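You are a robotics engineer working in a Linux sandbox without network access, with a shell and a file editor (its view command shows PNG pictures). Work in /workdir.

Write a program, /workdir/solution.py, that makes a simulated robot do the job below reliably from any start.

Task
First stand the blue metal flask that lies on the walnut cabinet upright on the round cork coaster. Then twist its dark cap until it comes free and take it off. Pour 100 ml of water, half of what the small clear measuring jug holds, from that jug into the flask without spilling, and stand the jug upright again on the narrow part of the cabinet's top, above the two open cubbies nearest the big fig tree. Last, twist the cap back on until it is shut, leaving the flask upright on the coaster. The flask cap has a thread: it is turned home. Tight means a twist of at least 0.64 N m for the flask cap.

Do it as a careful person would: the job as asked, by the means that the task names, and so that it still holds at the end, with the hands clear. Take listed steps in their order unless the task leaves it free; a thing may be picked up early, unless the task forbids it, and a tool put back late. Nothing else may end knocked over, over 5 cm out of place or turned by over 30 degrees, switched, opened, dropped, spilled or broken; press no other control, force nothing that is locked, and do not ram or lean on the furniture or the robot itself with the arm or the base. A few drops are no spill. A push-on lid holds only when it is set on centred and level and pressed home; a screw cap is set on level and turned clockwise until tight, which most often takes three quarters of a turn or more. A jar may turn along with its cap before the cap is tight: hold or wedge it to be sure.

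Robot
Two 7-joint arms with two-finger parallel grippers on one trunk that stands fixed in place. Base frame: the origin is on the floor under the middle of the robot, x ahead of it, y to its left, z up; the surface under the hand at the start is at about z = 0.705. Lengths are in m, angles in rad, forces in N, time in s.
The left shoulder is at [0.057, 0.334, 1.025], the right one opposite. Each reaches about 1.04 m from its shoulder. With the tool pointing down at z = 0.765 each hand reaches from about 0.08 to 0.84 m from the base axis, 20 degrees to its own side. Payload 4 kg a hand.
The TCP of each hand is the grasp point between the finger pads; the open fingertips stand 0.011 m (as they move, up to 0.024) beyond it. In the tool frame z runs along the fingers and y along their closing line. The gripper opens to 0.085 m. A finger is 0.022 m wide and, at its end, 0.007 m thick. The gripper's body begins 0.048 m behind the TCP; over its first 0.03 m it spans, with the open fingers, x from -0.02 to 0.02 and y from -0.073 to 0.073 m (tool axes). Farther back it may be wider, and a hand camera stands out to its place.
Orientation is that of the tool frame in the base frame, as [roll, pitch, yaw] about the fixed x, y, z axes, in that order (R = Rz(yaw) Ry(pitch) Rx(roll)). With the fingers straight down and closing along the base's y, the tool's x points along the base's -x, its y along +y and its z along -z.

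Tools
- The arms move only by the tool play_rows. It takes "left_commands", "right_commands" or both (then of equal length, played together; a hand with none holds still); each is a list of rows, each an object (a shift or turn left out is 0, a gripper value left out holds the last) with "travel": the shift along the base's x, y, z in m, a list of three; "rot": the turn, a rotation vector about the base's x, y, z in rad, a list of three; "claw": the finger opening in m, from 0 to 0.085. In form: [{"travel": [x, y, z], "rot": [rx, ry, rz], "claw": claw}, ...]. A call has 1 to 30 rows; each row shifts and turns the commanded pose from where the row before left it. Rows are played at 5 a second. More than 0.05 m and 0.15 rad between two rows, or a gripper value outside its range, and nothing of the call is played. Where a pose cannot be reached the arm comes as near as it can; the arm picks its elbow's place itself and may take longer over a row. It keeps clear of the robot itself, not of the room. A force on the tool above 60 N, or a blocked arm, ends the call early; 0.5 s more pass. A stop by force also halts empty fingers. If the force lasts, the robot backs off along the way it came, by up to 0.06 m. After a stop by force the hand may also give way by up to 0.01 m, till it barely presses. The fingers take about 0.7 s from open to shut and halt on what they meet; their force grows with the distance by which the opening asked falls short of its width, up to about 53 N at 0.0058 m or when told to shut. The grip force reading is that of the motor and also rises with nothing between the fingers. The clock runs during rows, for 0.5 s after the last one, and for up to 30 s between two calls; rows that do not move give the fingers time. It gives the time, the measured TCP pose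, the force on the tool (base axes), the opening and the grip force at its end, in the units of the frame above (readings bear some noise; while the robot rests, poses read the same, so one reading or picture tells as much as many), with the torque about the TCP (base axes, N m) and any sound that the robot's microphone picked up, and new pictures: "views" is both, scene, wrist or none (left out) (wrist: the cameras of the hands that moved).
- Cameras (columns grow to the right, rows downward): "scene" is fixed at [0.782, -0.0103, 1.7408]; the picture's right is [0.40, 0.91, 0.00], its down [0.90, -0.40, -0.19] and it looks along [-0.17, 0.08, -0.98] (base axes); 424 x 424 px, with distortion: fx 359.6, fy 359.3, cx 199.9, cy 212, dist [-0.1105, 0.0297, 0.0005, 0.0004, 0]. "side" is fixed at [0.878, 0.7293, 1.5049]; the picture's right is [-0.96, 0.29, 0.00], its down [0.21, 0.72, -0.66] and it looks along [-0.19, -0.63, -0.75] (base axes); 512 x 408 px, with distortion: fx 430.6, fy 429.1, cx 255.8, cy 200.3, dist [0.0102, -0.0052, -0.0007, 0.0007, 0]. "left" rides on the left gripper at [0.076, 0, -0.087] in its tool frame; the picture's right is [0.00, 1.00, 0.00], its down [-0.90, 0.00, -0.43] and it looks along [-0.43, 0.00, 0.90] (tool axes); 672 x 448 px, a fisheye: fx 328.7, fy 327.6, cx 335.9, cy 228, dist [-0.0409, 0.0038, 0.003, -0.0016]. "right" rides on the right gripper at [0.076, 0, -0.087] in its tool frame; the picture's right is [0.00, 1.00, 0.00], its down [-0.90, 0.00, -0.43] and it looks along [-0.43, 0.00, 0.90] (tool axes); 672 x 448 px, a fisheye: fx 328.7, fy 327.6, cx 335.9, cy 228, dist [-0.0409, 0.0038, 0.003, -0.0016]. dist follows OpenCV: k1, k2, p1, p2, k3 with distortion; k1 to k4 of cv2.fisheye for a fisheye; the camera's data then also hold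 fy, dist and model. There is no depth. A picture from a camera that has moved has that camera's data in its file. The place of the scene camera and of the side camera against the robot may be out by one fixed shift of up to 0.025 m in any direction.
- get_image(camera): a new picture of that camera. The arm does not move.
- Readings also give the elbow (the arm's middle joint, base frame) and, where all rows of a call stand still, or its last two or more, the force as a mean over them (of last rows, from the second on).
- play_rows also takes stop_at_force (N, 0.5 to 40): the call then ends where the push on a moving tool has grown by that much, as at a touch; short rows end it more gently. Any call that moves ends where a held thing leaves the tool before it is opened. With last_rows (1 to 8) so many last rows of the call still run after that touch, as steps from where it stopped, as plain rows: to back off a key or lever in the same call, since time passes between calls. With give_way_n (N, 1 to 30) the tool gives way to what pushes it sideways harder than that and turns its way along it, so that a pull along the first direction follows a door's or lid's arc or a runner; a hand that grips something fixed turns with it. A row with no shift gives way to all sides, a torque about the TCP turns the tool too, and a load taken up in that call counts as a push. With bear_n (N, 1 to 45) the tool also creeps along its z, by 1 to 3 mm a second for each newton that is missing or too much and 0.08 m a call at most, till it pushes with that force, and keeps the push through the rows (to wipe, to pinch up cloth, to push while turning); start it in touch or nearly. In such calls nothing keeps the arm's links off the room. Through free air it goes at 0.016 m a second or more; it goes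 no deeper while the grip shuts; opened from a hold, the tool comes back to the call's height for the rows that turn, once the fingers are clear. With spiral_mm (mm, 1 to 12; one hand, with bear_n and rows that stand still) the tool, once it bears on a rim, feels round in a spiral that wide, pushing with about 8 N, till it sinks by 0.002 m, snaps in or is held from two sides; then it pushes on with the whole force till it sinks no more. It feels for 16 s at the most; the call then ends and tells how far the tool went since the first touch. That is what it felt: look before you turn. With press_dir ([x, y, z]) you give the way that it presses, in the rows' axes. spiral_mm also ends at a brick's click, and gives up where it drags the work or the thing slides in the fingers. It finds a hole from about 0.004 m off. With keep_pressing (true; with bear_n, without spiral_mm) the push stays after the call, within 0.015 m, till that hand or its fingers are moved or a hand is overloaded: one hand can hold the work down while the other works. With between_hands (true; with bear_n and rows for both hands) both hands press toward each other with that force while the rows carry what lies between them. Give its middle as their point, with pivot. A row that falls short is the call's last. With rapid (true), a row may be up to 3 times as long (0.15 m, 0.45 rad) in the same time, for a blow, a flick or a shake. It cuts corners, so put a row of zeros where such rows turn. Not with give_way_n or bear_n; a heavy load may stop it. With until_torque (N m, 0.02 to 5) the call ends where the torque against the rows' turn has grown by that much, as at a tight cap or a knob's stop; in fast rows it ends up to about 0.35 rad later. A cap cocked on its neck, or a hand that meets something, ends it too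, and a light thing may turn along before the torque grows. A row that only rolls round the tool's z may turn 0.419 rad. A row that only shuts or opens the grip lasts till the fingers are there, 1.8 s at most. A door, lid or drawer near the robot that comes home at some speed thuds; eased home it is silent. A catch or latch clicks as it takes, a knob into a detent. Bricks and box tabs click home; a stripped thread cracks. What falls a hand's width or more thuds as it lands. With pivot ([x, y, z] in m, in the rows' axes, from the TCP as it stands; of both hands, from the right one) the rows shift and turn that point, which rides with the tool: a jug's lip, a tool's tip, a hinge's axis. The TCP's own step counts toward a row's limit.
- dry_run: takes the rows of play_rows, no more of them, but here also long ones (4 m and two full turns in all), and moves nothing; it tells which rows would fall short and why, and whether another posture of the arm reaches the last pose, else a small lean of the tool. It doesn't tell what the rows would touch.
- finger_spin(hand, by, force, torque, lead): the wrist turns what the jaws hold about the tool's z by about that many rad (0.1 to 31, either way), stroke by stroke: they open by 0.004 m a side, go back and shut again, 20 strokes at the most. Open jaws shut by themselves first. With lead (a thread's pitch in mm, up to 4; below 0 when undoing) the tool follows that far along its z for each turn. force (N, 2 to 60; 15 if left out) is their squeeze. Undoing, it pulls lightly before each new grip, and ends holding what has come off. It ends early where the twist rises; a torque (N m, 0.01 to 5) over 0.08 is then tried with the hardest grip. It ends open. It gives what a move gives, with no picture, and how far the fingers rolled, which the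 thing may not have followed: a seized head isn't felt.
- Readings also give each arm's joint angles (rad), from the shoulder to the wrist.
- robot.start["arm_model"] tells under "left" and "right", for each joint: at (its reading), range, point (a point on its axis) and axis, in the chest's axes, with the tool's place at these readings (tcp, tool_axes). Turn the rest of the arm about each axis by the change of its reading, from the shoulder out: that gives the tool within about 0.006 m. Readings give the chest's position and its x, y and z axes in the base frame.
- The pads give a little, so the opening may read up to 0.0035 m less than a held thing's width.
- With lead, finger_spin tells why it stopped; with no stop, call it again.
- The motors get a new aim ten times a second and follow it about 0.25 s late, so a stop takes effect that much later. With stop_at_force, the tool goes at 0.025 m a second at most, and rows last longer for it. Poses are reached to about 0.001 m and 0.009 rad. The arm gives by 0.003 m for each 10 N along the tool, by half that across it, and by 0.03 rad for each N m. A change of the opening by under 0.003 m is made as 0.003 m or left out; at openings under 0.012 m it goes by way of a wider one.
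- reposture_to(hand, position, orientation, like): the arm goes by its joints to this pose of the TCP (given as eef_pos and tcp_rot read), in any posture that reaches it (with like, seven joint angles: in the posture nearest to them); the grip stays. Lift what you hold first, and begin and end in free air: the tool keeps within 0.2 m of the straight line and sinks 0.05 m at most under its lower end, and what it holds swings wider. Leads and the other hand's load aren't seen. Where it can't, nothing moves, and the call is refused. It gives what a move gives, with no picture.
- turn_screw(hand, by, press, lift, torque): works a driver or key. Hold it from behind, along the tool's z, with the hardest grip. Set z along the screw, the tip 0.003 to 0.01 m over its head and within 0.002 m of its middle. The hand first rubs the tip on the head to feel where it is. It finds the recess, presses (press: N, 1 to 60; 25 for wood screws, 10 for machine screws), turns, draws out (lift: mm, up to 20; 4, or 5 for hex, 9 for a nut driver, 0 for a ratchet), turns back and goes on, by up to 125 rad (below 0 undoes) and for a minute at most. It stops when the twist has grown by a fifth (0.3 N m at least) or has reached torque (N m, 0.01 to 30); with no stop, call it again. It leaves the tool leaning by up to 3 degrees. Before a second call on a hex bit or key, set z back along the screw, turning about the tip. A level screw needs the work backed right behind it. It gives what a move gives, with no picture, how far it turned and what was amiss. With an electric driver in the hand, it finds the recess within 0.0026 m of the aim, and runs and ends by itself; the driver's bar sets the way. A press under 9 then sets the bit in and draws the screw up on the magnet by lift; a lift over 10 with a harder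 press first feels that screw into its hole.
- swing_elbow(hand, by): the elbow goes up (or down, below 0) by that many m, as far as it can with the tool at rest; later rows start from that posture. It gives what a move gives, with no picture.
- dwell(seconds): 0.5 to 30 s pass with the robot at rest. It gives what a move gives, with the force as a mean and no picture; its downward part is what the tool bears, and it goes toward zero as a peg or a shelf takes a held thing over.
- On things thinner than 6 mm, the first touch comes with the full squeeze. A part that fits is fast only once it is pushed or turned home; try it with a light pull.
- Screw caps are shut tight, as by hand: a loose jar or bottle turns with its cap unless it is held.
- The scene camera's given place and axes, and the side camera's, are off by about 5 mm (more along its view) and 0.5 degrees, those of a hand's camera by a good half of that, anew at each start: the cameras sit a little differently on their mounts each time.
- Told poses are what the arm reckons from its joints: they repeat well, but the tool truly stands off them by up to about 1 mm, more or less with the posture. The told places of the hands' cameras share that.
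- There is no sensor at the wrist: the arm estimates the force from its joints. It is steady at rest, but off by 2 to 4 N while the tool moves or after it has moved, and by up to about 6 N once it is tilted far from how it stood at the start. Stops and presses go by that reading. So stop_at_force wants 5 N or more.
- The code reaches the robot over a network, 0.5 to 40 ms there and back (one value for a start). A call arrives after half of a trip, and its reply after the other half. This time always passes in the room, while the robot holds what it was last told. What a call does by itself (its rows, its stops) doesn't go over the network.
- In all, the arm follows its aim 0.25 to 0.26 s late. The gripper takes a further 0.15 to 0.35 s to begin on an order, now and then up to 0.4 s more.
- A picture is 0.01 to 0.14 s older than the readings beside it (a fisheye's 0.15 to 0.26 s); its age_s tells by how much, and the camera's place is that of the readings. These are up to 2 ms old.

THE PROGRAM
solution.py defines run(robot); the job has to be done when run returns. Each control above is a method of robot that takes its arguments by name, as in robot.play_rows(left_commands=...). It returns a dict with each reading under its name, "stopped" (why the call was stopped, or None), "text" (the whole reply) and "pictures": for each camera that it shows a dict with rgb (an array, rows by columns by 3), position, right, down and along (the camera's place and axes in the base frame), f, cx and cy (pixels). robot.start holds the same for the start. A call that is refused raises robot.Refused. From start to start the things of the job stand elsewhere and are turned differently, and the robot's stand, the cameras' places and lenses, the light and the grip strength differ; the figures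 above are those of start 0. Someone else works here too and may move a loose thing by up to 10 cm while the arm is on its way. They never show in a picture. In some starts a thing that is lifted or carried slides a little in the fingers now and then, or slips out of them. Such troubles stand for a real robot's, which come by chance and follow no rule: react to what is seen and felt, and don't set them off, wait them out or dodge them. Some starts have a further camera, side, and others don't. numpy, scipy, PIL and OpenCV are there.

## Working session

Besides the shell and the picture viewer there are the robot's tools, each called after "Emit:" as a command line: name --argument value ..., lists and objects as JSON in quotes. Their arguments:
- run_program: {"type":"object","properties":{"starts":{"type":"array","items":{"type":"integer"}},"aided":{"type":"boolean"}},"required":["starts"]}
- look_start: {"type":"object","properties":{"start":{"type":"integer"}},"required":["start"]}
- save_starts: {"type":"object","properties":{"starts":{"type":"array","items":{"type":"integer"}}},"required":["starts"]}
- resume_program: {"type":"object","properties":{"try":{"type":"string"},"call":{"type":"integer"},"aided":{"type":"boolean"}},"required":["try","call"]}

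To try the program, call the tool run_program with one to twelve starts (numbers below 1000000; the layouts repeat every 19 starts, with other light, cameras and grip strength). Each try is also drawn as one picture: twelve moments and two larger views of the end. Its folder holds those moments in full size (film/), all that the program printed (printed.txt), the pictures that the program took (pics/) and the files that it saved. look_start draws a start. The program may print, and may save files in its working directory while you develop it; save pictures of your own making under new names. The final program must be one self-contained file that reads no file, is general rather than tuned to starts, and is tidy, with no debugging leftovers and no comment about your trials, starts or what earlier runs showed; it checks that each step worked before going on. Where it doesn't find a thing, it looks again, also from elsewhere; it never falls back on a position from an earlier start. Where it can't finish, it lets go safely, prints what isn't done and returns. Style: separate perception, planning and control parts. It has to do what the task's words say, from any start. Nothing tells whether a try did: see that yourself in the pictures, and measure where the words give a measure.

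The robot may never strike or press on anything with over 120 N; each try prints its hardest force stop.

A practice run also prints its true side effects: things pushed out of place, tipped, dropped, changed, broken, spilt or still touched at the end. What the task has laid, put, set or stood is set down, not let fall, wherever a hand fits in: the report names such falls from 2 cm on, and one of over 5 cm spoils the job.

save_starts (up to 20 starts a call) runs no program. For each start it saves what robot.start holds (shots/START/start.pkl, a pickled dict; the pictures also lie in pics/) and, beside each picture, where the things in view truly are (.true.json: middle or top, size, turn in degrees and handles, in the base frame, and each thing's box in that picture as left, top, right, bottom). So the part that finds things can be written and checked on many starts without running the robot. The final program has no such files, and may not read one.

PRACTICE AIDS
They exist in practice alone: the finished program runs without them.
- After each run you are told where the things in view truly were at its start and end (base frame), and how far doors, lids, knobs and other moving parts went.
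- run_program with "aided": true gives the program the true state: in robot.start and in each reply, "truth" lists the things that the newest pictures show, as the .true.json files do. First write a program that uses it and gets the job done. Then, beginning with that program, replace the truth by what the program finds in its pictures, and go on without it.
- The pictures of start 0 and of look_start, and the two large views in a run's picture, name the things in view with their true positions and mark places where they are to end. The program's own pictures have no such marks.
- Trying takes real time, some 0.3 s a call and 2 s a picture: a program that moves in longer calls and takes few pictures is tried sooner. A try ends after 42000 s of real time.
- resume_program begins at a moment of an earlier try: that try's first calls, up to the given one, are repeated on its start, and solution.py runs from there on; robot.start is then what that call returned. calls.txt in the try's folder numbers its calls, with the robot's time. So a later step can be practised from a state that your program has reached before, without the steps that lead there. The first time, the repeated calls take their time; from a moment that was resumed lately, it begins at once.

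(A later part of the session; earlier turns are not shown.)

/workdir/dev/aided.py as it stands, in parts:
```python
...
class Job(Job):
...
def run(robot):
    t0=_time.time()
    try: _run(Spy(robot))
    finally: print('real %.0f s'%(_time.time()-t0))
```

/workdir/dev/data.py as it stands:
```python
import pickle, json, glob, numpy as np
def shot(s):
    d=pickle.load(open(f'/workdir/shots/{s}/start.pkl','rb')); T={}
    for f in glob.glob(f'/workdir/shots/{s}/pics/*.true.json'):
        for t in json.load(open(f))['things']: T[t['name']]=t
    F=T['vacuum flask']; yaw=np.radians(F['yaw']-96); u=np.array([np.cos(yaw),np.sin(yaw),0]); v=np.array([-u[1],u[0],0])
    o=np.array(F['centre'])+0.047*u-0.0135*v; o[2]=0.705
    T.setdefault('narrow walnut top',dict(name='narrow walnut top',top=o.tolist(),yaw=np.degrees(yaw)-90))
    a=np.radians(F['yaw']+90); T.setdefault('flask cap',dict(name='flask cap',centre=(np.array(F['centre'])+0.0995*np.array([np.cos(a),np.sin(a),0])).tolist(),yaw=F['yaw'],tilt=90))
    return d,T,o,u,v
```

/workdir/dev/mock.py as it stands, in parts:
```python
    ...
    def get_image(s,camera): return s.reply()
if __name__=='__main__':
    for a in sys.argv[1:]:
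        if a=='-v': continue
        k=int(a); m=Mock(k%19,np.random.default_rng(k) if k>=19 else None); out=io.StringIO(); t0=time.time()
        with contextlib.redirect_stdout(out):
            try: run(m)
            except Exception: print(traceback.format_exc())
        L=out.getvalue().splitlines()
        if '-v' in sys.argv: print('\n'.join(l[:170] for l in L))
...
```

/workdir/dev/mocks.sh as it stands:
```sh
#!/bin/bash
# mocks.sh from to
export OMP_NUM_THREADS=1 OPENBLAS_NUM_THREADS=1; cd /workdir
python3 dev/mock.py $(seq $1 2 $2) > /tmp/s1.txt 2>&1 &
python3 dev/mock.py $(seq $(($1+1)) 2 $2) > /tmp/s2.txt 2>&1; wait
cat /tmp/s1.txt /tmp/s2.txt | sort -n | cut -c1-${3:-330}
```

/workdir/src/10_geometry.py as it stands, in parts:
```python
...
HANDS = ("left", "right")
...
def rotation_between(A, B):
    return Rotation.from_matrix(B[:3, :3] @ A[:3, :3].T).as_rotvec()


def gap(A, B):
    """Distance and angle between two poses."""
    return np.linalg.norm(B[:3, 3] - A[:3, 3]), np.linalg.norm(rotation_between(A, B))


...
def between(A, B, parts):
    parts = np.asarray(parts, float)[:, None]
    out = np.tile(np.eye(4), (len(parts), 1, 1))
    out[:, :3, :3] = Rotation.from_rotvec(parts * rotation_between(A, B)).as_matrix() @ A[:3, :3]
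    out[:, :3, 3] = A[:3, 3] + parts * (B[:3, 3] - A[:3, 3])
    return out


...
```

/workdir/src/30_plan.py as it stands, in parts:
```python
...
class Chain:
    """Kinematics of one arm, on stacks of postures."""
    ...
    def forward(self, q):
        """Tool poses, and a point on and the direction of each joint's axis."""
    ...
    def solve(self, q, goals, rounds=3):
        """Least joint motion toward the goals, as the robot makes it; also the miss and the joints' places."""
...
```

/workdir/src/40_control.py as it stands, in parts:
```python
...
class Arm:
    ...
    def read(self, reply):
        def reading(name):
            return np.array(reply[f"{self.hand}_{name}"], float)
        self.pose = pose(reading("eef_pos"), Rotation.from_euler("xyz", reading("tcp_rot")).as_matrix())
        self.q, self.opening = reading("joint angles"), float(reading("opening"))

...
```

```bash
cd /workdir && for r in 013_start53 013_start50 012_start24 012_start19; do echo == $r; grep -E "^  #.* play . n(1[0-9]|20) " runs/$r/printed.txt | grep -E "HELD cap|^  #[0-9]+ t[0-9.]+ play . n1[23] " | sed -E 's/ F\[.*\] M\[[^q]*q/ q/' | cut -c1-125 | awk 'NR%2==1' | head -16; done
```

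```text
== 013_start53
  #11 t43.0 play l n13 [0.7228, -0.1633, 0.9545] o0.0632 q[0.12, 1.18, -1.05, 1.5, -0.49, -0.71, 1.27] | HELD flask d[0, 0, 0
  #30 t79.9 play l n12 [0.7228, -0.1628, 0.9164] o0.0852 q[0.16, 1.37, -1.35, 0.62, 0.74, 1.01, 0.8] |
  #34 t89.1 play l n12 [0.7228, -0.1627, 0.9186] o0.0852 q[0.18, 1.3, -1.1, 0.61, 0.44, 0.97, 0.9] |
  #40 t101.4 play l n12 [0.7233, -0.1628, 0.9196] o0.0852 q[0.19, 1.29, -1.04, 0.61, 0.38, 0.97, 0.92] |
  #46 t113.2 play l n12 [0.7225, -0.1627, 0.9207] o0.0852 q[0.19, 1.27, -1.0, 0.62, 0.34, 0.96, 0.94] | flask[0.72, -0.165, 0
  #52 t125.0 play l n12 [0.7226, -0.1631, 0.9214] o0.0852 q[0.19, 1.29, -1.06, 0.61, 0.4, 0.97, 0.91] | flask[0.72, -0.165, 0
  #58 t137.3 play l n12 [0.7224, -0.1632, 0.9235] o0.0852 q[0.19, 1.28, -1.05, 0.61, 0.38, 0.97, 0.92] | flask[0.72, -0.165, 
  #63 t148.2 play l n12 [0.7228, -0.1621, 0.9741] o0.0660 q[0.24, 1.21, -0.89, 0.5, 0.2, 1.08, 0.95] | HELD cap d[0, 0, 1] dt
  #73 t159.9 play l n12 [0.7595, 0.2178, 0.7399] o0.0660 q[0.14, 1.02, -0.03, 1.69, -0.04, -0.35, 0.06] | HELD cap d[-1, 1, 1
  #104 t219.1 play r n12 [0.5815, -0.4302, 0.7923] o0.0316 q[0.04, 1.2, -0.46, 2.0, -1.21, -1.63, 0.14] | jug[0.654, -0.392, 
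  #151 t305.8 play l n12 [0.7178, -0.1649, 0.9644] o0.0653 q[0.94, 1.09, 0.28, 0.61, 0.46, 1.04, -1.16] | HELD cap d[-2, 1, 1
  #154 t313.8 play l n20 [0.7166, -0.1649, 0.9228] o0.0653 q[0.17, 1.29, -1.12, 0.65, 0.48, 0.96, 0.88] | HELD cap d[-2, 1, 1
  #158 t325.0 play l n20 [0.7167, -0.1647, 0.9225] o0.0653 q[0.2, 1.25, -0.93, 0.64, 0.26, 0.95, 0.95] | HELD cap d[-1, 0, 3]
  #162 t335.7 play l n20 [0.7175, -0.1637, 0.9212] o0.0653 q[0.21, 1.24, -0.88, 0.64, 0.21, 0.94, 0.97] | HELD cap d[0, 1, 4]
  #166 t347.1 play l n20 [0.7178, -0.1635, 0.9211] o0.0653 q[0.21, 1.24, -0.88, 0.64, 0.2, 0.94, 0.98] | HELD cap d[-1, 0, 4]
  #170 t357.6 play l n20 [0.7171, -0.1641, 0.9212] o0.0653 q[0.21, 1.23, -0.88, 0.66, 0.21, 0.93, 0.96] | HELD cap d[-1, 0, 4
== 013_start50
  #15 t51.6 play l n12 [0.6784, 0.6959, 0.8574] o0.0632 q[-1.45, 1.48, -1.18, 1.42, -0.18, 0.3, 1.7] | HELD flask d[0, 0, 0] 
  #37 t107.4 play r n13 [0.667, 0.0558, 0.9129] o0.0655 q[0.2, 1.08, -0.53, 0.72, -0.04, 1.23, 1.28] | HELD cap d[-1, 0, 1] d
  #41 t116.3 play r n13 [0.6667, 0.0562, 0.9145] o0.0655 q[0.19, 1.08, -0.56, 0.72, -0.02, 1.23, 1.27] | HELD cap d[-2, 0, 1]
  #47 t128.2 play r n13 [0.6668, 0.0561, 0.916] o0.0655 q[0.19, 1.08, -0.55, 0.73, -0.03, 1.23, 1.28] | HELD cap d[-1, 0, 2] 
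  #53 t139.8 play r n13 [0.6669, 0.0564, 0.9171] o0.0655 q[0.19, 1.08, -0.57, 0.72, -0.0, 1.23, 1.26] | HELD cap d[-3, 0, 2] 
  #59 t151.5 play r n13 [0.6666, 0.056, 0.9185] o0.0655 q[0.18, 1.09, -0.59, 0.71, 0.02, 1.25, 1.25] | HELD cap d[-2, 0, 2] d
  #65 t163.0 play r n13 [0.6672, 0.0563, 0.9192] o0.0655 q[0.18, 1.08, -0.58, 0.72, 0.0, 1.24, 1.26] | HELD cap d[-3, 0, 3] d
  #85 t208.2 play r n18 [0.6301, 0.0217, 0.8296] o0.0655 q[0.49, 0.83, 0.15, 1.49, -0.86, 0.57, 1.34] | HELD cap d[-2, 0, 2] 
  #93 t219.9 play r n12 [0.6326, 0.2834, 1.1248] o0.0853 q[0.47, 0.89, -0.2, 0.85, -1.03, 0.84, 1.42] | strap[0.646, 0.633, 0
  #137 t287.0 play r n15 [0.6323, 0.2835, 1.1249] o0.0655 q[0.5, 0.88, -0.13, 0.86, -1.08, 0.86, 1.45] | HELD cap d[-1, 1, 0]
  #161 t336.9 play r n10 [0.666, 0.0553, 0.9158] o0.0655 q[0.07, 1.1, -0.35, 0.94, 2.42, -1.14, -1.35] | HELD cap d[0, 0, 0] 
  #164 t346.3 play r n12 [0.665, 0.0553, 0.9163] o0.0853 q[0.09, 1.09, -0.31, 0.93, 2.38, -1.16, -1.33] |
  #168 t357.7 play r n12 [0.6654, 0.0551, 0.9157] o0.0853 q[0.09, 1.09, -0.3, 0.93, 2.38, -1.16, -1.33] |
  #172 t369.4 play r n12 [0.6654, 0.0546, 0.9156] o0.0853 q[0.09, 1.09, -0.3, 0.94, 2.38, -1.15, -1.33] |
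  #176 t381.0 play r n12 [0.6659, 0.0551, 0.9155] o0.0853 q[0.09, 1.09, -0.3, 0.94, 2.37, -1.15, -1.33] | flask[0.666, 0.054,
  #180 t393.5 play r n12 [0.6657, 0.0551, 0.9153] o0.0853 q[0.1, 1.09, -0.27, 0.94, 2.35, -1.17, -1.32] | flask[0.664, 0.056,
== 012_start24
  #17 t44.6 play l n12 [0.8637, 0.0325, 0.8585] o0.0633 q[-0.12, 1.39, -1.02, 1.36, -0.3, -0.71, 1.22] | flask[0.863, 0.032, 
  #101 t193.3 play r n13 [0.8006, 0.2947, 0.7972] o0.0095 q[0.52, 1.57, -0.87, 0.68, 2.61, 0.45, -1.8] | jug[0.85, 0.234, 0.7
== 012_start19
  #17 t47.6 play l n12 [0.6816, 0.0111, 0.8593] o0.0634 q[0.0, 1.01, -0.73, 1.9, -0.38, -0.78, 0.82] | flask[0.682, 0.01, 0.8
  #37 t101.6 play l n13 [0.6837, 0.0115, 0.9151] o0.0655 q[1.18, 0.95, 0.69, 1.86, -0.72, -0.53, -0.15] | cap[0.684, 0.011, 0
  #41 t111.0 play l n13 [0.6828, 0.0119, 0.9165] o0.0655 q[1.33, 1.07, 0.96, 1.87, -0.46, -0.39, -0.57] | cap[0.683, 0.012, 0
  #47 t122.8 play l n13 [0.6835, 0.0112, 0.9177] o0.0655 q[1.33, 1.07, 0.96, 1.86, -0.45, -0.38, -0.58] | cap[0.684, 0.011, 0
  #53 t135.2 play l n13 [0.6839, 0.0118, 0.9194] o0.0655 q[1.34, 1.07, 0.97, 1.87, -0.43, -0.38, -0.59] | cap[0.683, 0.012, 0
  #59 t147.1 play l n13 [0.6839, 0.0118, 0.9217] o0.0655 q[1.34, 1.06, 0.97, 1.87, -0.45, -0.39, -0.58] | flask[0.683, 0.011,
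  #94 t209.1 play r n12 [0.6935, -0.2987, 0.7916] o0.0320 q[0.24, 1.2, -0.39, 1.69, -1.17, -1.44, 0.4] | jug[0.754, -0.242, 0
  #128 t264.4 play l n12 [0.6819, 0.0121, 0.9592] o0.0655 q[1.12, 0.81, 0.57, 1.85, -0.88, -0.55, 0.14] | cap[0.682, 0.012, 0
  #137 t289.0 play l n12 [0.682, 0.0111, 0.9185] o0.0853 q[1.36, 1.09, 1.01, 1.87, -0.38, -0.37, -0.68] |
  #145 t310.6 play l n12 [0.6812, 0.011, 0.9192] o0.0853 q[1.35, 1.08, 1.0, 1.87, -0.4, -0.37, -0.64] |
```

```bash
cd /workdir && time dev/mocks.sh 0 18
```

```text
Still running in the background as job /tmp/bash_jobs.1000/40d0e18ca43a (pid 5464).
```

```bash
cat /tmp/s1.txt /tmp/s2.txt | sort -n | cut -c1-330
```

```text
0 sim 359 real 27 repo 14 shaN star oper pour pour shur Nonr  []
1 sim 392 real 17 repo 14 shaN star oper pour pour shur Nonr  []
2 sim 321 real 24 repo 8 shaN star oper pour shur Nonr  []
3 sim 392 real 23 repo 15 shaN star oper pour pour shur Nonr  []
4 sim 389 real 21 repo 13 shaN star oper pour shur Nonr  []
5 sim 357 real 17 repo 14 shaN star oper pour shur Nonr  []
6 sim 452 real 14 repo 6 shaN stal opel poul poul shul Nonl  []
7 sim 353 real 30 repo 11 shaN star oper pour pour shur Nonr  []
8 sim 356 real 29 repo 14 shaN star oper pour pour shur Nonr  []
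9 sim 416 real 14 repo 11 shaN star oper pour pour shur Nonr  []
10 sim 456 real 11 repo 6 shaN star oper pour pour shur Nonr  []
11 sim 345 real 354 repo 10 shaN star oper pour pour shur shar shur shar shur shar shur shar shur shar shur shar shur  ['Trouble: the cap is not on the flask.', 'Trouble: the left hand did not get where it should.', 'Trouble: the right hand finds no way to the flask.', 'Trouble: the right hand finds no way to the flask.', 'Troub
12 sim 167 real 27 repo 4 shaN stal opel  ['Trouble: the right hand finds no way to a place for the cap.', 'Trouble: the right hand finds no way to a place for the cap.', 'Trouble: the right hand finds no way to a place for the cap.', 'Trouble: the right hand finds no way to a place for the cap.', 'Trouble: the right hand finds 
13 sim 335 real 22 repo 8 shaN star oper pour pour shur Nonr  []
14 sim 336 real 27 repo 10 shaN star oper pour pour shur Nonr  []
15 sim 423 real 29 repo 17 shaN star oper pour pour shur Nonr  []
16 sim 298 real 26 repo 9 shaN star oper pour shur Nonr  []
18 sim 300 real 22 repo 9 shaN star oper pour shur Nonr  []
```

```bash
cd /workdir; export OMP_NUM_THREADS=1; timeout 200 python3 dev/mock.py -v 12 | cut -c1-170 | sed -E 's/ F\[0, 0, 0\] M\[0, 0, 0\]//' | (head -24; echo ...; tail -22); cat /tmp/s2.txt | cut -c1-600; ps aux | grep mock.py | head
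```

```text
  #1 t1.5 play l n5 [0.5636, 0.5098, 0.9697] o0.0850 q[-0.07, 0.62, 0.49, 1.29, -0.29, 1.31, -2.54] | lag[0, 0, 0] flask[0.516, 0.704, 0.738] y-219 
STEP share_out worker None t2
STEP stand_flask worker left t2
  #2 t5.4 play r n17 [0.6327, 0.2825, 1.1245] o0.0850 q[0.5, 0.88, -0.11, 0.85, -1.11, 0.88, 1.45] | lag[0, 0, 0]
  #3 t11.9 play l n30 [0.4926, 0.6145, 0.865] o0.0850 q[-0.81, 0.59, -0.42, 1.79, 0.6, 0.64, 0.99] | lag[0, 0, 0]
  #4 t14.4 play l n10 [0.4703, 0.6475, 0.832] o0.0850 q[-1.01, 0.67, -0.59, 1.91, 1.06, 0.53, 1.93] | lag[0, 0, 0]
  #5 t16.9 play l n10 [0.4918, 0.6741, 0.738] o0.0850 q[-0.87, 0.87, -0.38, 1.84, 1.31, 0.37, 1.7] | lag[0, 0, 0]
  #6 t18.6 play l n1 [0.4918, 0.6741, 0.738] o0.0650 q[-0.87, 0.87, -0.38, 1.84, 1.31, 0.37, 1.7] | lag[0, 0, 0]
  #7 t25.1 play l n30 [0.6657, 0.6938, 0.955] o0.0650 q[-1.46, 1.22, -1.18, 1.47, -0.1, 0.35, 1.53] | lag[0, 0, 0] HELD flask d[0, 0, 0] dt0 | flask
  #8 t26.0 play l n2 [0.676, 0.695, 0.955] o0.0650 q[-1.46, 1.29, -1.21, 1.44, -0.15, 0.36, 1.5] | lag[0, 0, 0] HELD flask d[0, 0, 0] dt0 | flask[0.
  #9 t28.3 play l n9 [0.676, 0.695, 0.876] o0.0650 q[-1.46, 1.45, -1.21, 1.44, -0.1, 0.31, 1.6] | lag[0, 0, 0] HELD flask d[0, 0, 0] dt0 | flask[0.6
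  #10 t31.0 play l n11 [0.676, 0.695, 0.849] o0.0650 q[-1.46, 1.51, -1.2, 1.42, -0.08, 0.3, 1.64] | lag[0, 0, 0] HELD flask d[0, 0, 0] dt0 | flask[0
  #11 t32.7 play l n1 [0.676, 0.695, 0.849] o0.0850 q[-1.46, 1.51, -1.2, 1.42, -0.08, 0.3, 1.64] | lag[0, 0, 0] flask[0.6761, 0.695, 0.8106] y-186 t
  #12 t35.2 play l n10 [0.585, 0.7183, 0.8832] o0.0850 q[-1.67, 1.43, -1.22, 1.56, -0.08, 0.39, 1.64] | lag[0, 0, 0]
STEP open_flask worker left t35
  #13 t37.3 play r n8 [0.6152, 0.1161, 1.3103] o0.0850 q[0.27, 0.61, -0.06, 0.77, -1.05, 1.27, 1.22] | lag[0, 0, 0]
  #14 t41.3 repo l n0 [0.5682, 0.8587, 0.8375] o0.0850 q[-1.55, 1.24, -0.84, 1.62, 0.83, -0.29, 0.57] |
  #15 t45.3 repo l n0 [0.5573, 0.7013, 0.9118] o0.0850 q[-1.43, 1.06, -0.46, 1.68, 1.73, -0.97, -0.49] |
  #16 t46.8 play l n5 [0.5813, 0.7192, 0.7918] o0.0850 q[-1.37, 1.34, -0.42, 1.48, 1.74, -0.97, -0.39] | lag[0, 0, 0]
  #17 t49.3 play l n10 [0.6761, 0.695, 0.771] o0.0850 q[-1.2, 1.42, -0.48, 1.34, 1.66, -0.87, -0.41] | lag[0, 0, 0]
  #18 t51.0 play l n1 [0.6761, 0.695, 0.771] o0.0650 q[-1.2, 1.42, -0.48, 1.34, 1.66, -0.87, -0.41] | lag[0, 0, 0]
  #19 t57.5 play l n30 [0.6676, 0.4695, 1.045] o0.0650 q[-1.13, 0.74, -0.69, 1.92, 1.36, -0.72, -0.45] | lag[0, 0, 0] HELD flask d[-2, 0, 0] dt0 | f
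  #20 t62.4 play l n22 [0.6648, 0.0559, 1.045] o0.0650 q[-0.25, 0.67, -0.66, 2.04, 0.41, -0.72, 0.17] | lag[0, 0, 0] HELD flask d[-2, 0, 0] dt0 | fl
  #21 t67.5 play l n23 [0.6648, 0.0559, 0.79] o0.0650 q[-0.12, 1.31, -0.45, 1.96, 0.54, -1.19, 0.43] | lag[0, 0, 0] HELD flask d[-2, 0, 0] dt0 | fla
...
  #56 t147.4 play r n5 [0.5672, 0.0775, 0.9605] o0.0650 q[0.79, 0.75, -0.37, 1.4, 1.18, 1.12, -1.88] | lag[0, 0, 0] HELD cap d[-3, 0, 3] dt0 | cap[0
Trouble: the right hand finds no way to a place for the cap.
  #57 t148.9 play r n5 [0.5672, 0.0775, 1.0005] o0.0650 q[0.78, 0.7, -0.4, 1.35, 1.14, 1.17, -1.79] | lag[0, 0, 0] HELD cap d[-3, 0, 3] dt0 | cap[0.
Trouble: the right hand finds no way to a place for the cap.
  #58 t150.4 play r n5 [0.5672, 0.0775, 1.0405] o0.0650 q[0.77, 0.66, -0.42, 1.28, 1.1, 1.23, -1.69] | lag[0, 0, 0] HELD cap d[-3, 0, 3] dt0 | cap[0
Trouble: the right hand finds no way to a place for the cap.
  #59 t151.9 play r n5 [0.5672, 0.0775, 1.0805] o0.0650 q[0.77, 0.64, -0.43, 1.2, 1.07, 1.3, -1.6] | lag[0, 0, 0] HELD cap d[-3, 0, 3] dt0 | cap[0.5
Trouble: the right hand finds no way to a place for the cap.
  #60 t153.4 play r n5 [0.5672, 0.0775, 1.1205] o0.0650 q[0.77, 0.62, -0.44, 1.1, 1.04, 1.37, -1.51] | lag[0, 0, 0] HELD cap d[-3, 0, 3] dt0 | cap[0
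Trouble: the right hand finds no way to a place for the cap.
  #61 t154.9 play r n5 [0.5672, 0.0775, 1.1605] o0.0650 q[0.79, 0.61, -0.45, 0.99, 1.02, 1.45, -1.42] | lag[0, 0, 0] HELD cap d[-3, 0, 3] dt0 | cap[
Trouble: the right hand finds no way to a place for the cap.
  #62 t156.4 play r n5 [0.5672, 0.0775, 1.2005] o0.0650 q[0.81, 0.61, -0.45, 0.85, 1.02, 1.53, -1.31] | lag[0, 0, 0] HELD cap d[-3, 0, 3] dt0 | cap[
Trouble: the right hand finds no way to a place for the cap.
  #63 t157.9 play r n5 [0.5672, 0.0775, 1.2405] o0.0650 q[0.84, 0.64, -0.44, 0.67, 1.03, 1.63, -1.2] | lag[0, 0, 0] HELD cap d[-3, 0, 3] dt0 | cap[0
Trouble: the right hand finds no way to a place for the cap.
  #64 t159.4 play r n5 [0.5672, 0.0775, 1.2805] o0.0650 q[0.9, 0.7, -0.42, 0.4, 1.06, 1.74, -1.04] | lag[0, 0, 0] HELD cap d[-3, 0, 3] dt0 | cap[0.5
  #65 t160.9 play r n5 [0.5495, 0.1013, 1.0626] o0.0650 q[1.13, 1.34, -0.1, 0.03, 1.32, 2.04, 0.15] | lag[-18, 24, -258] HELD cap d[-3, 0, 3] dt-79 
  #66 t166.6 play r n26 [0.5495, 0.1013, 1.0621] o0.0650 q[1.13, 1.35, -0.08, 0.03, 1.31, 2.04, 0.15] | lag[0, 0, 0] HELD cap d[-3, 0, 3] dt-79 | ca
Not done: stand the flask on the coaster; pour 100 ml into it; stand the jug on the narrow top; shut the flask again.
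real 28 s
12 sim 167 real 28 repo 4 shaN stal opel  ['Trouble: the right hand finds no way to a place for the cap.', 'Trouble: the right hand finds no way to a place for the cap.',
1 sim 392 real 17 repo 14 shaN star oper pour pour shur Nonr  []
3 sim 392 real 23 repo 15 shaN star oper pour pour shur Nonr  []
5 sim 357 real 17 repo 14 shaN star oper pour shur Nonr  []
7 sim 353 real 30 repo 11 shaN star oper pour pour shur Nonr  []
9 sim 416 real 14 repo 11 shaN star oper pour pour shur Nonr  []
11 sim 345 real 354 repo 10 shaN star oper pour pour shur shar shur shar shur shar shur shar shur shar shur shar shur  ['Trouble: the cap is not on the flask.', 'Trouble: the left hand did not get where it should.', 'Trouble: the right hand finds no way to the flask.', 'Trouble: the right hand finds no way to the flask.', 'Trouble: the right hand finds no way to the flask.', 'Trouble: the right hand finds no way to the flask.', 'Trouble: the right hand finds no way to the flask.', 'Trouble: the right hand finds no way to the flask.', 'Not done: shut the flask again.']
13 sim 335 real 22 repo 8 shaN star oper pour pour shur Nonr  []
15 sim 423 real 29 repo 17 shaN star oper pour pour shur Nonr  []
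agent     5618  0.0  0.0   4320  2688 ?        S    21:06   0:00 grep mock.py
```

```bash
cd /workdir; pkill -f mock.py; export OMP_NUM_THREADS=1; python3 - <<'P'
s=open('dev/mock.py').read()
s=s.replace("            try: run(m)\n","            try: run(m)\n            except KeyboardInterrupt: print('TIMEOUT',traceback.format_exc(-30)[:0])\n")
s=s.replace("        with contextlib.redirect_stdout(out):","        signal.alarm(int(os.environ.get('LIMIT',100)))\n        with contextlib.redirect_stdout(out):")
s=s.replace("if __name__=='__main__':\n","if __name__=='__main__':\n    import signal\n    def late(*a): Job.wind_down2,Job.wind_down=Job.wind_down,lambda s:setattr(Job,'wind_down',Job.wind_down2); raise KeyboardInterrupt\n    signal.signal(signal.SIGALRM,late)\n")
open('dev/mock.py','w').write(s)
P
(LIMIT=50 python3 dev/mock.py -v 11 > /tmp/m11.txt &  LIMIT=50 python3 dev/mock.py -v 17 > /tmp/m17.txt; wait); for k in 11 17; do grep -B9 -A6 -m1 Trouble /tmp/m$k.txt | sed -E 's/ F\[0, 0, 0\] M\[0, 0, 0\]//' | cut -c1-170; tail -1 /tmp/m$k.txt | cut -c1-300; done
```

```text
  #121 t309.1 play l n1 [0.8379, 0.059, 0.9183] o0.0650 q[0.96, 1.6, 2.02, 0.86, 1.8, -1.09, -3.05] | lag[0, 0, 0]
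  #122 t312.8 play l n16 [0.838, 0.059, 0.9151] o0.0650 q[0.69, 1.48, 1.68, 1.24, 0.7, -1.45, -1.82] | lag[0, 0, -2] oM[0, 0, 0] HELD cap d[-4, -11,
  #123 t314.5 play l n1 [0.838, 0.059, 0.9151] o0.0850 q[0.69, 1.48, 1.68, 1.24, 0.7, -1.45, -1.82] | lag[0, 0, -2]
  #124 t316.8 play l n9 [0.8377, 0.0594, 0.9175] o0.0850 q[0.96, 1.62, 2.03, 0.87, 1.78, -1.09, -3.05] | lag[0, 0, 0]
  #125 t318.5 play l n1 [0.8379, 0.059, 0.9176] o0.0650 q[0.95, 1.63, 2.09, 0.86, 1.73, -1.12, -3.05] | lag[0, 0, 0]
  #126 t322.2 play l n16 [0.838, 0.059, 0.9142] o0.0650 q[0.69, 1.49, 1.7, 1.24, 0.68, -1.46, -1.83] | lag[0, 0, -2] oM[0, 0, 0] HELD cap d[-6, -17,
  #127 t323.9 play l n1 [0.838, 0.059, 0.9141] o0.0850 q[0.69, 1.49, 1.7, 1.24, 0.68, -1.46, -1.83] | lag[0, 0, -2]
  #128 t326.2 play l n9 [0.8378, 0.0594, 0.9167] o0.0850 q[0.96, 1.62, 2.04, 0.88, 1.78, -1.09, -3.05] | lag[0, 0, 0]
  #129 t327.9 play l n1 [0.8379, 0.059, 0.9168] o0.0000 q[0.95, 1.63, 2.09, 0.86, 1.73, -1.12, -3.05] | lag[0, 0, 0]
Trouble: the cap is not on the flask.
  #130 t329.6 play l n1 [0.838, 0.059, 0.9168] o0.0850 q[0.94, 1.64, 2.12, 0.87, 1.7, -1.14, -3.05] | lag[0, 0, 0]
  #131 t332.1 play l n10 [0.7643, 0.0234, 0.9742] o0.0850 q[1.08, 1.64, 2.28, 1.03, 1.64, -1.32, -3.05] | lag[0, 0, 0]
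  #132 t335.2 play l n13 [0.7643, 0.0234, 0.9742] o0.0850 q[1.08, 1.64, 2.3, 1.03, 1.63, -1.33, -3.05] | lag[0, 0, 0]
Trouble: the left hand did not get where it should.
  #133 t336.9 play r n1 [0.838, 0.059, 0.771] o0.0850 q[-0.05, 1.6, -0.87, 1.16, -2.49, 0.51, -2.64] | lag[0, 0, 0] flask[0.838, 0.059, 0.8105] y-21
  #134 t339.4 play r n10 [0.7648, -0.0059, 0.7918] o0.0850 q[-0.22, 1.48, -0.82, 1.56, -2.56, 0.71, -2.53] | lag[0, 0, 0]
11 sim 345 real 50 repo 10 shaN star oper pour pour shur shar shur  ['Trouble: the cap is not on the flask.', 'Trouble: the left hand did not get where it should.', 'TIMEOUT ']
  #112 t285.8 play l n1 [0.8208, 0.0502, 0.919] o0.0650 q[0.91, 1.61, 2.17, 0.64, 1.84, -1.3, -3.05] | lag[0, 0, 0]
  #113 t289.5 play l n16 [0.821, 0.05, 0.9116] o0.0650 q[0.83, 1.54, 1.77, 1.4, 0.69, -1.38, -1.96] | lag[0, 0, -6] oM[0, 0, 0] HELD cap d[-4, -14, 
  #114 t291.2 play l n1 [0.821, 0.05, 0.9116] o0.0850 q[0.83, 1.54, 1.77, 1.4, 0.69, -1.38, -1.96] | lag[0, 0, -6]
  #115 t293.5 play l n9 [0.8205, 0.0509, 0.9182] o0.0850 q[0.93, 1.63, 2.18, 0.69, 1.82, -1.28, -3.05] | lag[0, 1, 0]
  #116 t295.2 play l n1 [0.8209, 0.0502, 0.9183] o0.0650 q[0.9, 1.62, 2.22, 0.64, 1.78, -1.32, -3.05] | lag[0, 0, 0]
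  #117 t298.9 play l n16 [0.821, 0.05, 0.9101] o0.0650 q[0.83, 1.54, 1.78, 1.4, 0.68, -1.39, -1.97] | lag[0, 0, -7] oM[0, 0, 0] HELD cap d[-11, -20,
  #118 t300.6 play l n1 [0.821, 0.05, 0.91] o0.0850 q[0.83, 1.54, 1.78, 1.4, 0.68, -1.39, -1.97] | lag[0, 0, -7]
  #119 t302.9 play l n9 [0.8205, 0.0509, 0.9175] o0.0850 q[0.93, 1.63, 2.18, 0.69, 1.82, -1.28, -3.05] | lag[0, 1, 0]
  #120 t304.6 play l n1 [0.8209, 0.0502, 0.9175] o0.0000 q[0.9, 1.62, 2.22, 0.64, 1.78, -1.32, -3.05] | lag[0, 0, 0]
Trouble: the cap is not on the flask.
  #121 t306.3 play l n1 [0.8209, 0.05, 0.9176] o0.0850 q[0.9, 1.63, 2.25, 0.65, 1.74, -1.33, -3.05] | lag[0, 0, 0]
  #122 t308.8 play l n10 [0.7539, 0.0035, 0.9747] o0.0850 q[1.01, 1.61, 2.42, 0.74, 1.66, -1.51, -3.05] | lag[0, 0, 0]
  #123 t312.9 play l n18 [0.7539, 0.0035, 0.9747] o0.0850 q[1.01, 1.61, 2.44, 0.74, 1.65, -1.52, -3.05] | lag[0, 0, 0]
Trouble: the left hand did not get where it should.
  #124 t314.6 play r n1 [0.821, 0.05, 0.771] o0.0850 q[0.09, 1.43, -0.45, 1.26, 0.61, -0.74, 0.12] | lag[0, 0, 0] flask[0.821, 0.05, 0.8105] y-6 t0
  #125 t317.1 play r n10 [0.7478, -0.0148, 0.7918] o0.0850 q[-0.03, 1.31, -0.42, 1.64, 0.59, -0.95, 0.23] | lag[0, 0, 0]
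17 sim 323 real 50 repo 10 shaN star oper pour pour shur shar shur  ['Trouble: the cap is not on the flask.', 'Trouble: the left hand did not get where it should.', 'TIMEOUT ']
```

```bash
cd /workdir; cat > dev/nullsp.py <<'E'
import sys,re,glob; sys.path.insert(0,'/workdir/dev')
from data import shot
for f in ('src/00_head','src/10_geometry','src/30_plan'): exec(open(f'/workdir/{f}.py').read())
np.set_printoptions(precision=2,suppress=True,linewidth=200)
d=shot(0)[0]; ch={h[0]:Chain(d,h) for h in HANDS}
def samples(pat='/workdir/runs/01[2-9]*/printed.txt'):
  for f in sorted(glob.glob(pat)):
    last={}
    for l in open(f):
        m=re.match(r'  #(\d+) t([\d.]+) (\w+) (.) n(\d+) .* q(\[.*?\])',l)
        if not m or m[3]=='dwel': continue
        h=m[4]; q=np.array(eval(m[6])); n=int(m[5])
        if m[3]=='play' and h in last and n>1 and 'STOP' not in l:
            c=ch[h]; A,B=c.forward(np.array([last[h],q]))[0]; dd,aa=gap(A,B); rv=rotation_between(A,B)
            stroke=dd<0.012 and aa>0.3 and abs(rv[2])>0.98*aa
            line=aa<0.03 and n<=13 and dd>0.04
            if stroke or line: yield f[14:25],m[1],h,'S' if stroke else 'L',last[h],q,A,B,n
        last[h]=q
def jac(c,q):
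    T,p,a=c.forward(q[None]); return np.concatenate([np.cross(a[0],T[0,:3,3]-p[0]),0.3*a[0]],1).T
if __name__=='__main__':
  for f,k,h,kind,q0,q1,A,B,n in samples():
    c=ch[h]; q=q0[None]
    for T in between(A,B,np.arange(1,n+1)/n): q=c.solve(q,T,4)[0]
    if kind=='S' or np.abs(q1-q[0]).max()>0.06: print(f,k,h,kind,n,q0,q1,'res',q1-q[0])
E
OMP_NUM_THREADS=1 python3 dev/nullsp.py > /tmp/ns.txt; wc -l /tmp/ns.txt; awk '{k=$1 $4; c[k]++; if (c[k]<=4) print}' /tmp/ns.txt | head -70
```

```text
184 /tmp/ns.txt
012_start19 37 l S 13 [ 0.03  1.13 -0.03  1.07  1.88 -1.35 -0.98] [ 1.18  0.95  0.69  1.86 -0.72 -0.53 -0.15] res [ 0.35  0.1   0.55  0.01  0.16  0.29 -0.44]
012_start19 39 l S 12 [ 1.19  0.95  0.7   1.86 -0.73 -0.52 -0.14] [ 0.19  1.14  0.34  1.08  1.6  -1.54 -0.95] res [ 0.02  0.    0.04  0.   -0.03 -0.02  0.  ]
012_start19 41 l S 13 [ 0.19  1.14  0.34  1.07  1.6  -1.54 -0.95] [ 1.33  1.07  0.96  1.87 -0.46 -0.39 -0.57] res [ 0.2   0.15  0.35  0.01  0.33  0.18 -0.52]
012_start19 45 l S 12 [ 1.33  1.07  0.96  1.87 -0.46 -0.4  -0.57] [ 0.23  1.15  0.43  1.08  1.54 -1.59 -0.95] res [-0.07 -0.03 -0.17 -0.    0.13  0.09  0.01]
012_start21 45 l S 13 [-0.15  1.32 -1.32  0.87  0.73  0.9   0.72] [ 0.86  1.06  0.52  0.9   0.26  0.83 -1.18] res [ 0.17  0.03  0.46  0.01 -0.49 -0.1   0.22]
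012_start21 47 l S 12 [ 0.87  1.06  0.53  0.91  0.27  0.81 -1.19] [-0.13  1.27 -1.18  0.86  0.54  0.86  0.8 ] res [-0.    0.01 -0.01 -0.    0.02  0.   -0.01]
012_start21 49 l S 13 [-0.13  1.27 -1.17  0.87  0.54  0.86  0.8 ] [ 0.87  1.06  0.55  0.89  0.24  0.84 -1.16] res [ 0.04  0.02  0.13  0.   -0.15 -0.02  0.07]
012_start21 53 l S 12 [ 0.87  1.06  0.55  0.9   0.24  0.83 -1.16] [-0.13  1.25 -1.14  0.86  0.5   0.86  0.82] res [-0.    0.01 -0.02 -0.    0.03  0.   -0.01]
012_start21 118 r L 7 [-0.07  1.28 -1.47  2.27 -0.5  -1.92  1.2 ] [ 0.04  1.6  -0.97  1.86 -0.09 -1.65  0.96] res [ 0.04 -0.07  0.08  0.   -0.06  0.01 -0.1 ]
012_start24 33 l S 10 [ 0.    1.21 -0.68  0.64  0.08  0.81  0.84] [ 0.7   1.16  0.58  0.68  0.04  0.8  -0.87] res [ 0.    0.    0.01  0.   -0.01 -0.    0.  ]
012_start24 35 l S 9 [ 0.7   1.16  0.58  0.68  0.04  0.8  -0.88] [-0.    1.21 -0.68  0.65  0.07  0.8   0.84] res [ 0.   -0.    0.01  0.   -0.01 -0.    0.  ]
012_start24 37 l S 10 [-0.    1.21 -0.68  0.64  0.07  0.8   0.85] [ 0.69  1.15  0.55  0.68  0.09  0.8  -0.9 ] res [-0.01 -0.01 -0.05 -0.    0.06  0.   -0.02]
012_start24 39 l S 9 [ 0.68  1.16  0.55  0.66  0.09  0.82 -0.89] [-0.    1.22 -0.71  0.63  0.11  0.82  0.83] res [ 0. -0.  0.  0. -0. -0.  0.]
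013_start39 34 l S 7 [ 0.23  1.17 -0.41  0.64 -0.09  0.7   0.7 ] [ 0.76  1.16  0.55  0.65 -0.09  0.72 -0.6 ] res [ 0.01  0.    0.05  0.   -0.06  0.    0.02]
013_start39 36 l S 7 [ 0.76  1.16  0.55  0.66 -0.09  0.71 -0.61] [ 0.22  1.17 -0.47  0.65 -0.02  0.69  0.66] res [-0.02  0.01 -0.1  -0.    0.13 -0.   -0.05]
013_start39 38 l S 7 [ 0.22  1.17 -0.48  0.65 -0.02  0.69  0.67] [ 0.74  1.15  0.47  0.65  0.03  0.71 -0.66] res [ 0.  0.  0.  0. -0. -0.  0.]
013_start39 40 l S 7 [ 0.74  1.15  0.47  0.66  0.03  0.7  -0.66] [ 0.22  1.17 -0.47  0.65 -0.02  0.69  0.67] res [ 0. -0.  0.  0. -0.  0.  0.]
013_start42 63 l S 7 [ 0.14  1.42 -1.38  0.76  1.1   0.61  0.27] [ 0.77  1.13  0.03  0.79  0.92  0.57 -1.24] res [ 0.17 -0.05  0.54  0.01 -0.55 -0.2   0.13]
013_start42 65 l S 7 [ 0.77  1.13  0.04  0.78  0.93  0.57 -1.25] [ 0.14  1.41 -1.34  0.76  1.05  0.59  0.3 ] res [-0.01  0.03 -0.1  -0.    0.14  0.04 -0.05]
013_start42 67 l S 7 [ 0.14  1.4  -1.34  0.77  1.05  0.59  0.29] [ 0.8   1.13  0.12  0.78  0.82  0.56 -1.18] res [ 0.16 -0.03  0.51  0.01 -0.54 -0.18  0.15]
013_start42 69 l S 7 [ 0.8   1.13  0.13  0.79  0.83  0.54 -1.21] [ 0.14  1.39 -1.3   0.75  0.99  0.58  0.31] res [-0.01  0.03 -0.09 -0.    0.13  0.03 -0.05]
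013_start47 30 l S 5 [ 0.1   1.36 -1.02  0.56  0.76  0.53  0.28] [ 0.52  1.22  0.07  0.59  0.59  0.51 -0.8 ] res [ 0.06 -0.01  0.26  0.01 -0.33 -0.06  0.12]
013_start47 32 l S 5 [ 0.53  1.22  0.09  0.58  0.59  0.51 -0.84] [ 0.1   1.36 -1.03  0.56  0.78  0.53  0.26] res [-0.02  0.04 -0.17 -0.    0.24  0.03 -0.09]
013_start47 34 l S 5 [ 0.1   1.36 -1.03  0.56  0.78  0.53  0.27] [ 0.53  1.22  0.1   0.58  0.58  0.51 -0.83] res [ 0.07 -0.01  0.29  0.01 -0.37 -0.06  0.13]
013_start47 36 l S 5 [ 0.53  1.22  0.1   0.59  0.57  0.51 -0.83] [ 0.1   1.36 -1.02  0.56  0.76  0.54  0.28] res [-0.02  0.03 -0.17 -0.    0.23  0.03 -0.09]
013_start48 31 l S 4 [ 0.23  1.25 -0.15  0.61 -0.59  0.34  0.83] [ 0.63  1.29  0.8   0.66 -0.76  0.33 -0.02] res [ 0.02  0.01  0.07  0.   -0.12  0.02  0.06]
013_start48 33 l S 4 [ 0.64  1.3   0.85  0.65 -0.75  0.35 -0.08] [ 0.24  1.24 -0.12  0.62 -0.63  0.33  0.85] res [-0.02  0.   -0.09 -0.    0.15 -0.02 -0.07]
013_start48 35 l S 4 [ 0.23  1.24 -0.13  0.62 -0.63  0.33  0.86] [ 0.64  1.3   0.84  0.65 -0.77  0.34 -0.07] res [ 0.01  0.01  0.05  0.   -0.08  0.01  0.04]
013_start48 37 l S 4 [ 0.64  1.3   0.84  0.65 -0.77  0.34 -0.07] [ 0.22  1.25 -0.17  0.62 -0.55  0.33  0.81] res [-0.04  0.01 -0.15 -0.    0.25 -0.03 -0.12]
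013_start50 37 r S 13 [ 0.88  0.82  0.41  1.24 -0.07  0.66 -0.49] [ 0.2   1.08 -0.53  0.72 -0.04  1.23  1.28] res [ 0.01 -0.    0.02  0.   -0.02  0.    0.01]
013_start50 39 r S 12 [ 0.2   1.08 -0.53  0.73 -0.04  1.23  1.28] [ 0.88  0.82  0.42  1.24 -0.07  0.66 -0.49] res [-0. -0. -0. -0.  0. -0. -0.]
013_start50 41 r S 13 [ 0.88  0.81  0.42  1.25 -0.07  0.66 -0.49] [ 0.19  1.08 -0.56  0.72 -0.02  1.23  1.27] res [-0.  0. -0. -0.  0. -0. -0.]
013_start50 45 r S 12 [ 0.19  1.08 -0.56  0.72 -0.02  1.23  1.27] [ 0.88  0.81  0.39  1.24 -0.04  0.66 -0.51] res [-0.   -0.   -0.   -0.    0.01 -0.   -0.  ]
013_start53 32 l S 13 [ 0.16  1.37 -1.35  0.62  0.74  1.01  0.8 ] [ 0.98  1.14  0.42  0.66  0.32  0.96 -1.16] res [ 0.16  0.    0.58  0.02 -0.6  -0.11  0.19]
013_start53 34 l S 12 [ 0.98  1.14  0.42  0.66  0.33  0.96 -1.17] [ 0.18  1.3  -1.1   0.61  0.44  0.97  0.9 ] res [-0.    0.   -0.01 -0.    0.01  0.   -0.  ]
013_start53 36 l S 13 [ 0.18  1.3  -1.09  0.62  0.44  0.97  0.9 ] [ 0.99  1.15  0.47  0.64  0.26  0.97 -1.13] res [ 0.03  0.01  0.13  0.   -0.14 -0.01  0.05]
013_start53 40 l S 12 [ 0.98  1.15  0.47  0.64  0.26  0.97 -1.12] [ 0.19  1.29 -1.04  0.61  0.38  0.97  0.92] res [-0.    0.01 -0.02 -0.    0.03  0.   -0.01]
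013_start56 32 l S 13 [-0.1   1.32 -1.32  0.87  0.72  0.9   0.73] [ 0.92  1.04  0.52  0.92  0.27  0.82 -1.17] res [ 0.16  0.03  0.44  0.01 -0.47 -0.09  0.22]
013_start56 34 l S 12 [ 0.93  1.05  0.53  0.92  0.28  0.82 -1.18] [-0.08  1.26 -1.16  0.87  0.53  0.85  0.8 ] res [-0.    0.   -0.01 -0.    0.02  0.   -0.01]
013_start56 36 l S 13 [-0.08  1.26 -1.16  0.87  0.53  0.86  0.81] [ 0.93  1.05  0.54  0.9   0.25  0.84 -1.16] res [ 0.04  0.01  0.11  0.   -0.13 -0.02  0.06]
013_start56 40 l S 12 [ 0.93  1.05  0.54  0.91  0.26  0.82 -1.17] [-0.08  1.25 -1.15  0.87  0.51  0.86  0.81] res [-0.    0.01 -0.02 -0.    0.02  0.   -0.01]
014_start24 31 r L 6 [ 0.35  1.11 -0.24  0.9   2.28  0.13 -2.09] [ 0.45  1.03  0.04  0.86  2.6  -0.03 -2.63] res [-0.02  0.   -0.07 -0.    0.52  0.02 -0.47]
014_start24 32 r L 6 [ 0.45  1.03  0.04  0.86  2.6  -0.03 -2.63] [ 0.38  1.1  -0.17  0.9   2.44  0.1  -2.3 ] res [-0.03  0.01 -0.07 -0.   -0.22  0.02  0.28]
014_start24 40 r L 6 [ 0.21  0.74 -0.34  1.8   2.97  0.61 -2.8 ] [ 0.11  0.68 -0.49  1.76  2.81  0.51 -2.59] res [-0.1   0.03 -0.17 -0.   -0.11  0.03  0.19]
014_start24 41 r L 6 [ 0.11  0.68 -0.49  1.76  2.81  0.51 -2.59] [ 0.03  0.82 -0.62  1.79  2.83  0.66 -2.49] res [-0.07  0.03 -0.11 -0.   -0.06  0.02  0.12]
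014_start43 40 r L 6 [ 0.21  0.75 -0.34  1.79  2.97  0.61 -2.79] [ 0.12  0.68 -0.49  1.76  2.8   0.51 -2.58] res [-0.1   0.03 -0.16 -0.   -0.11  0.03  0.19]
014_start43 41 r L 6 [ 0.12  0.68 -0.49  1.76  2.8   0.51 -2.58] [ 0.04  0.82 -0.62  1.79  2.82  0.66 -2.48] res [-0.07  0.03 -0.11 -0.   -0.06  0.02  0.12]
```

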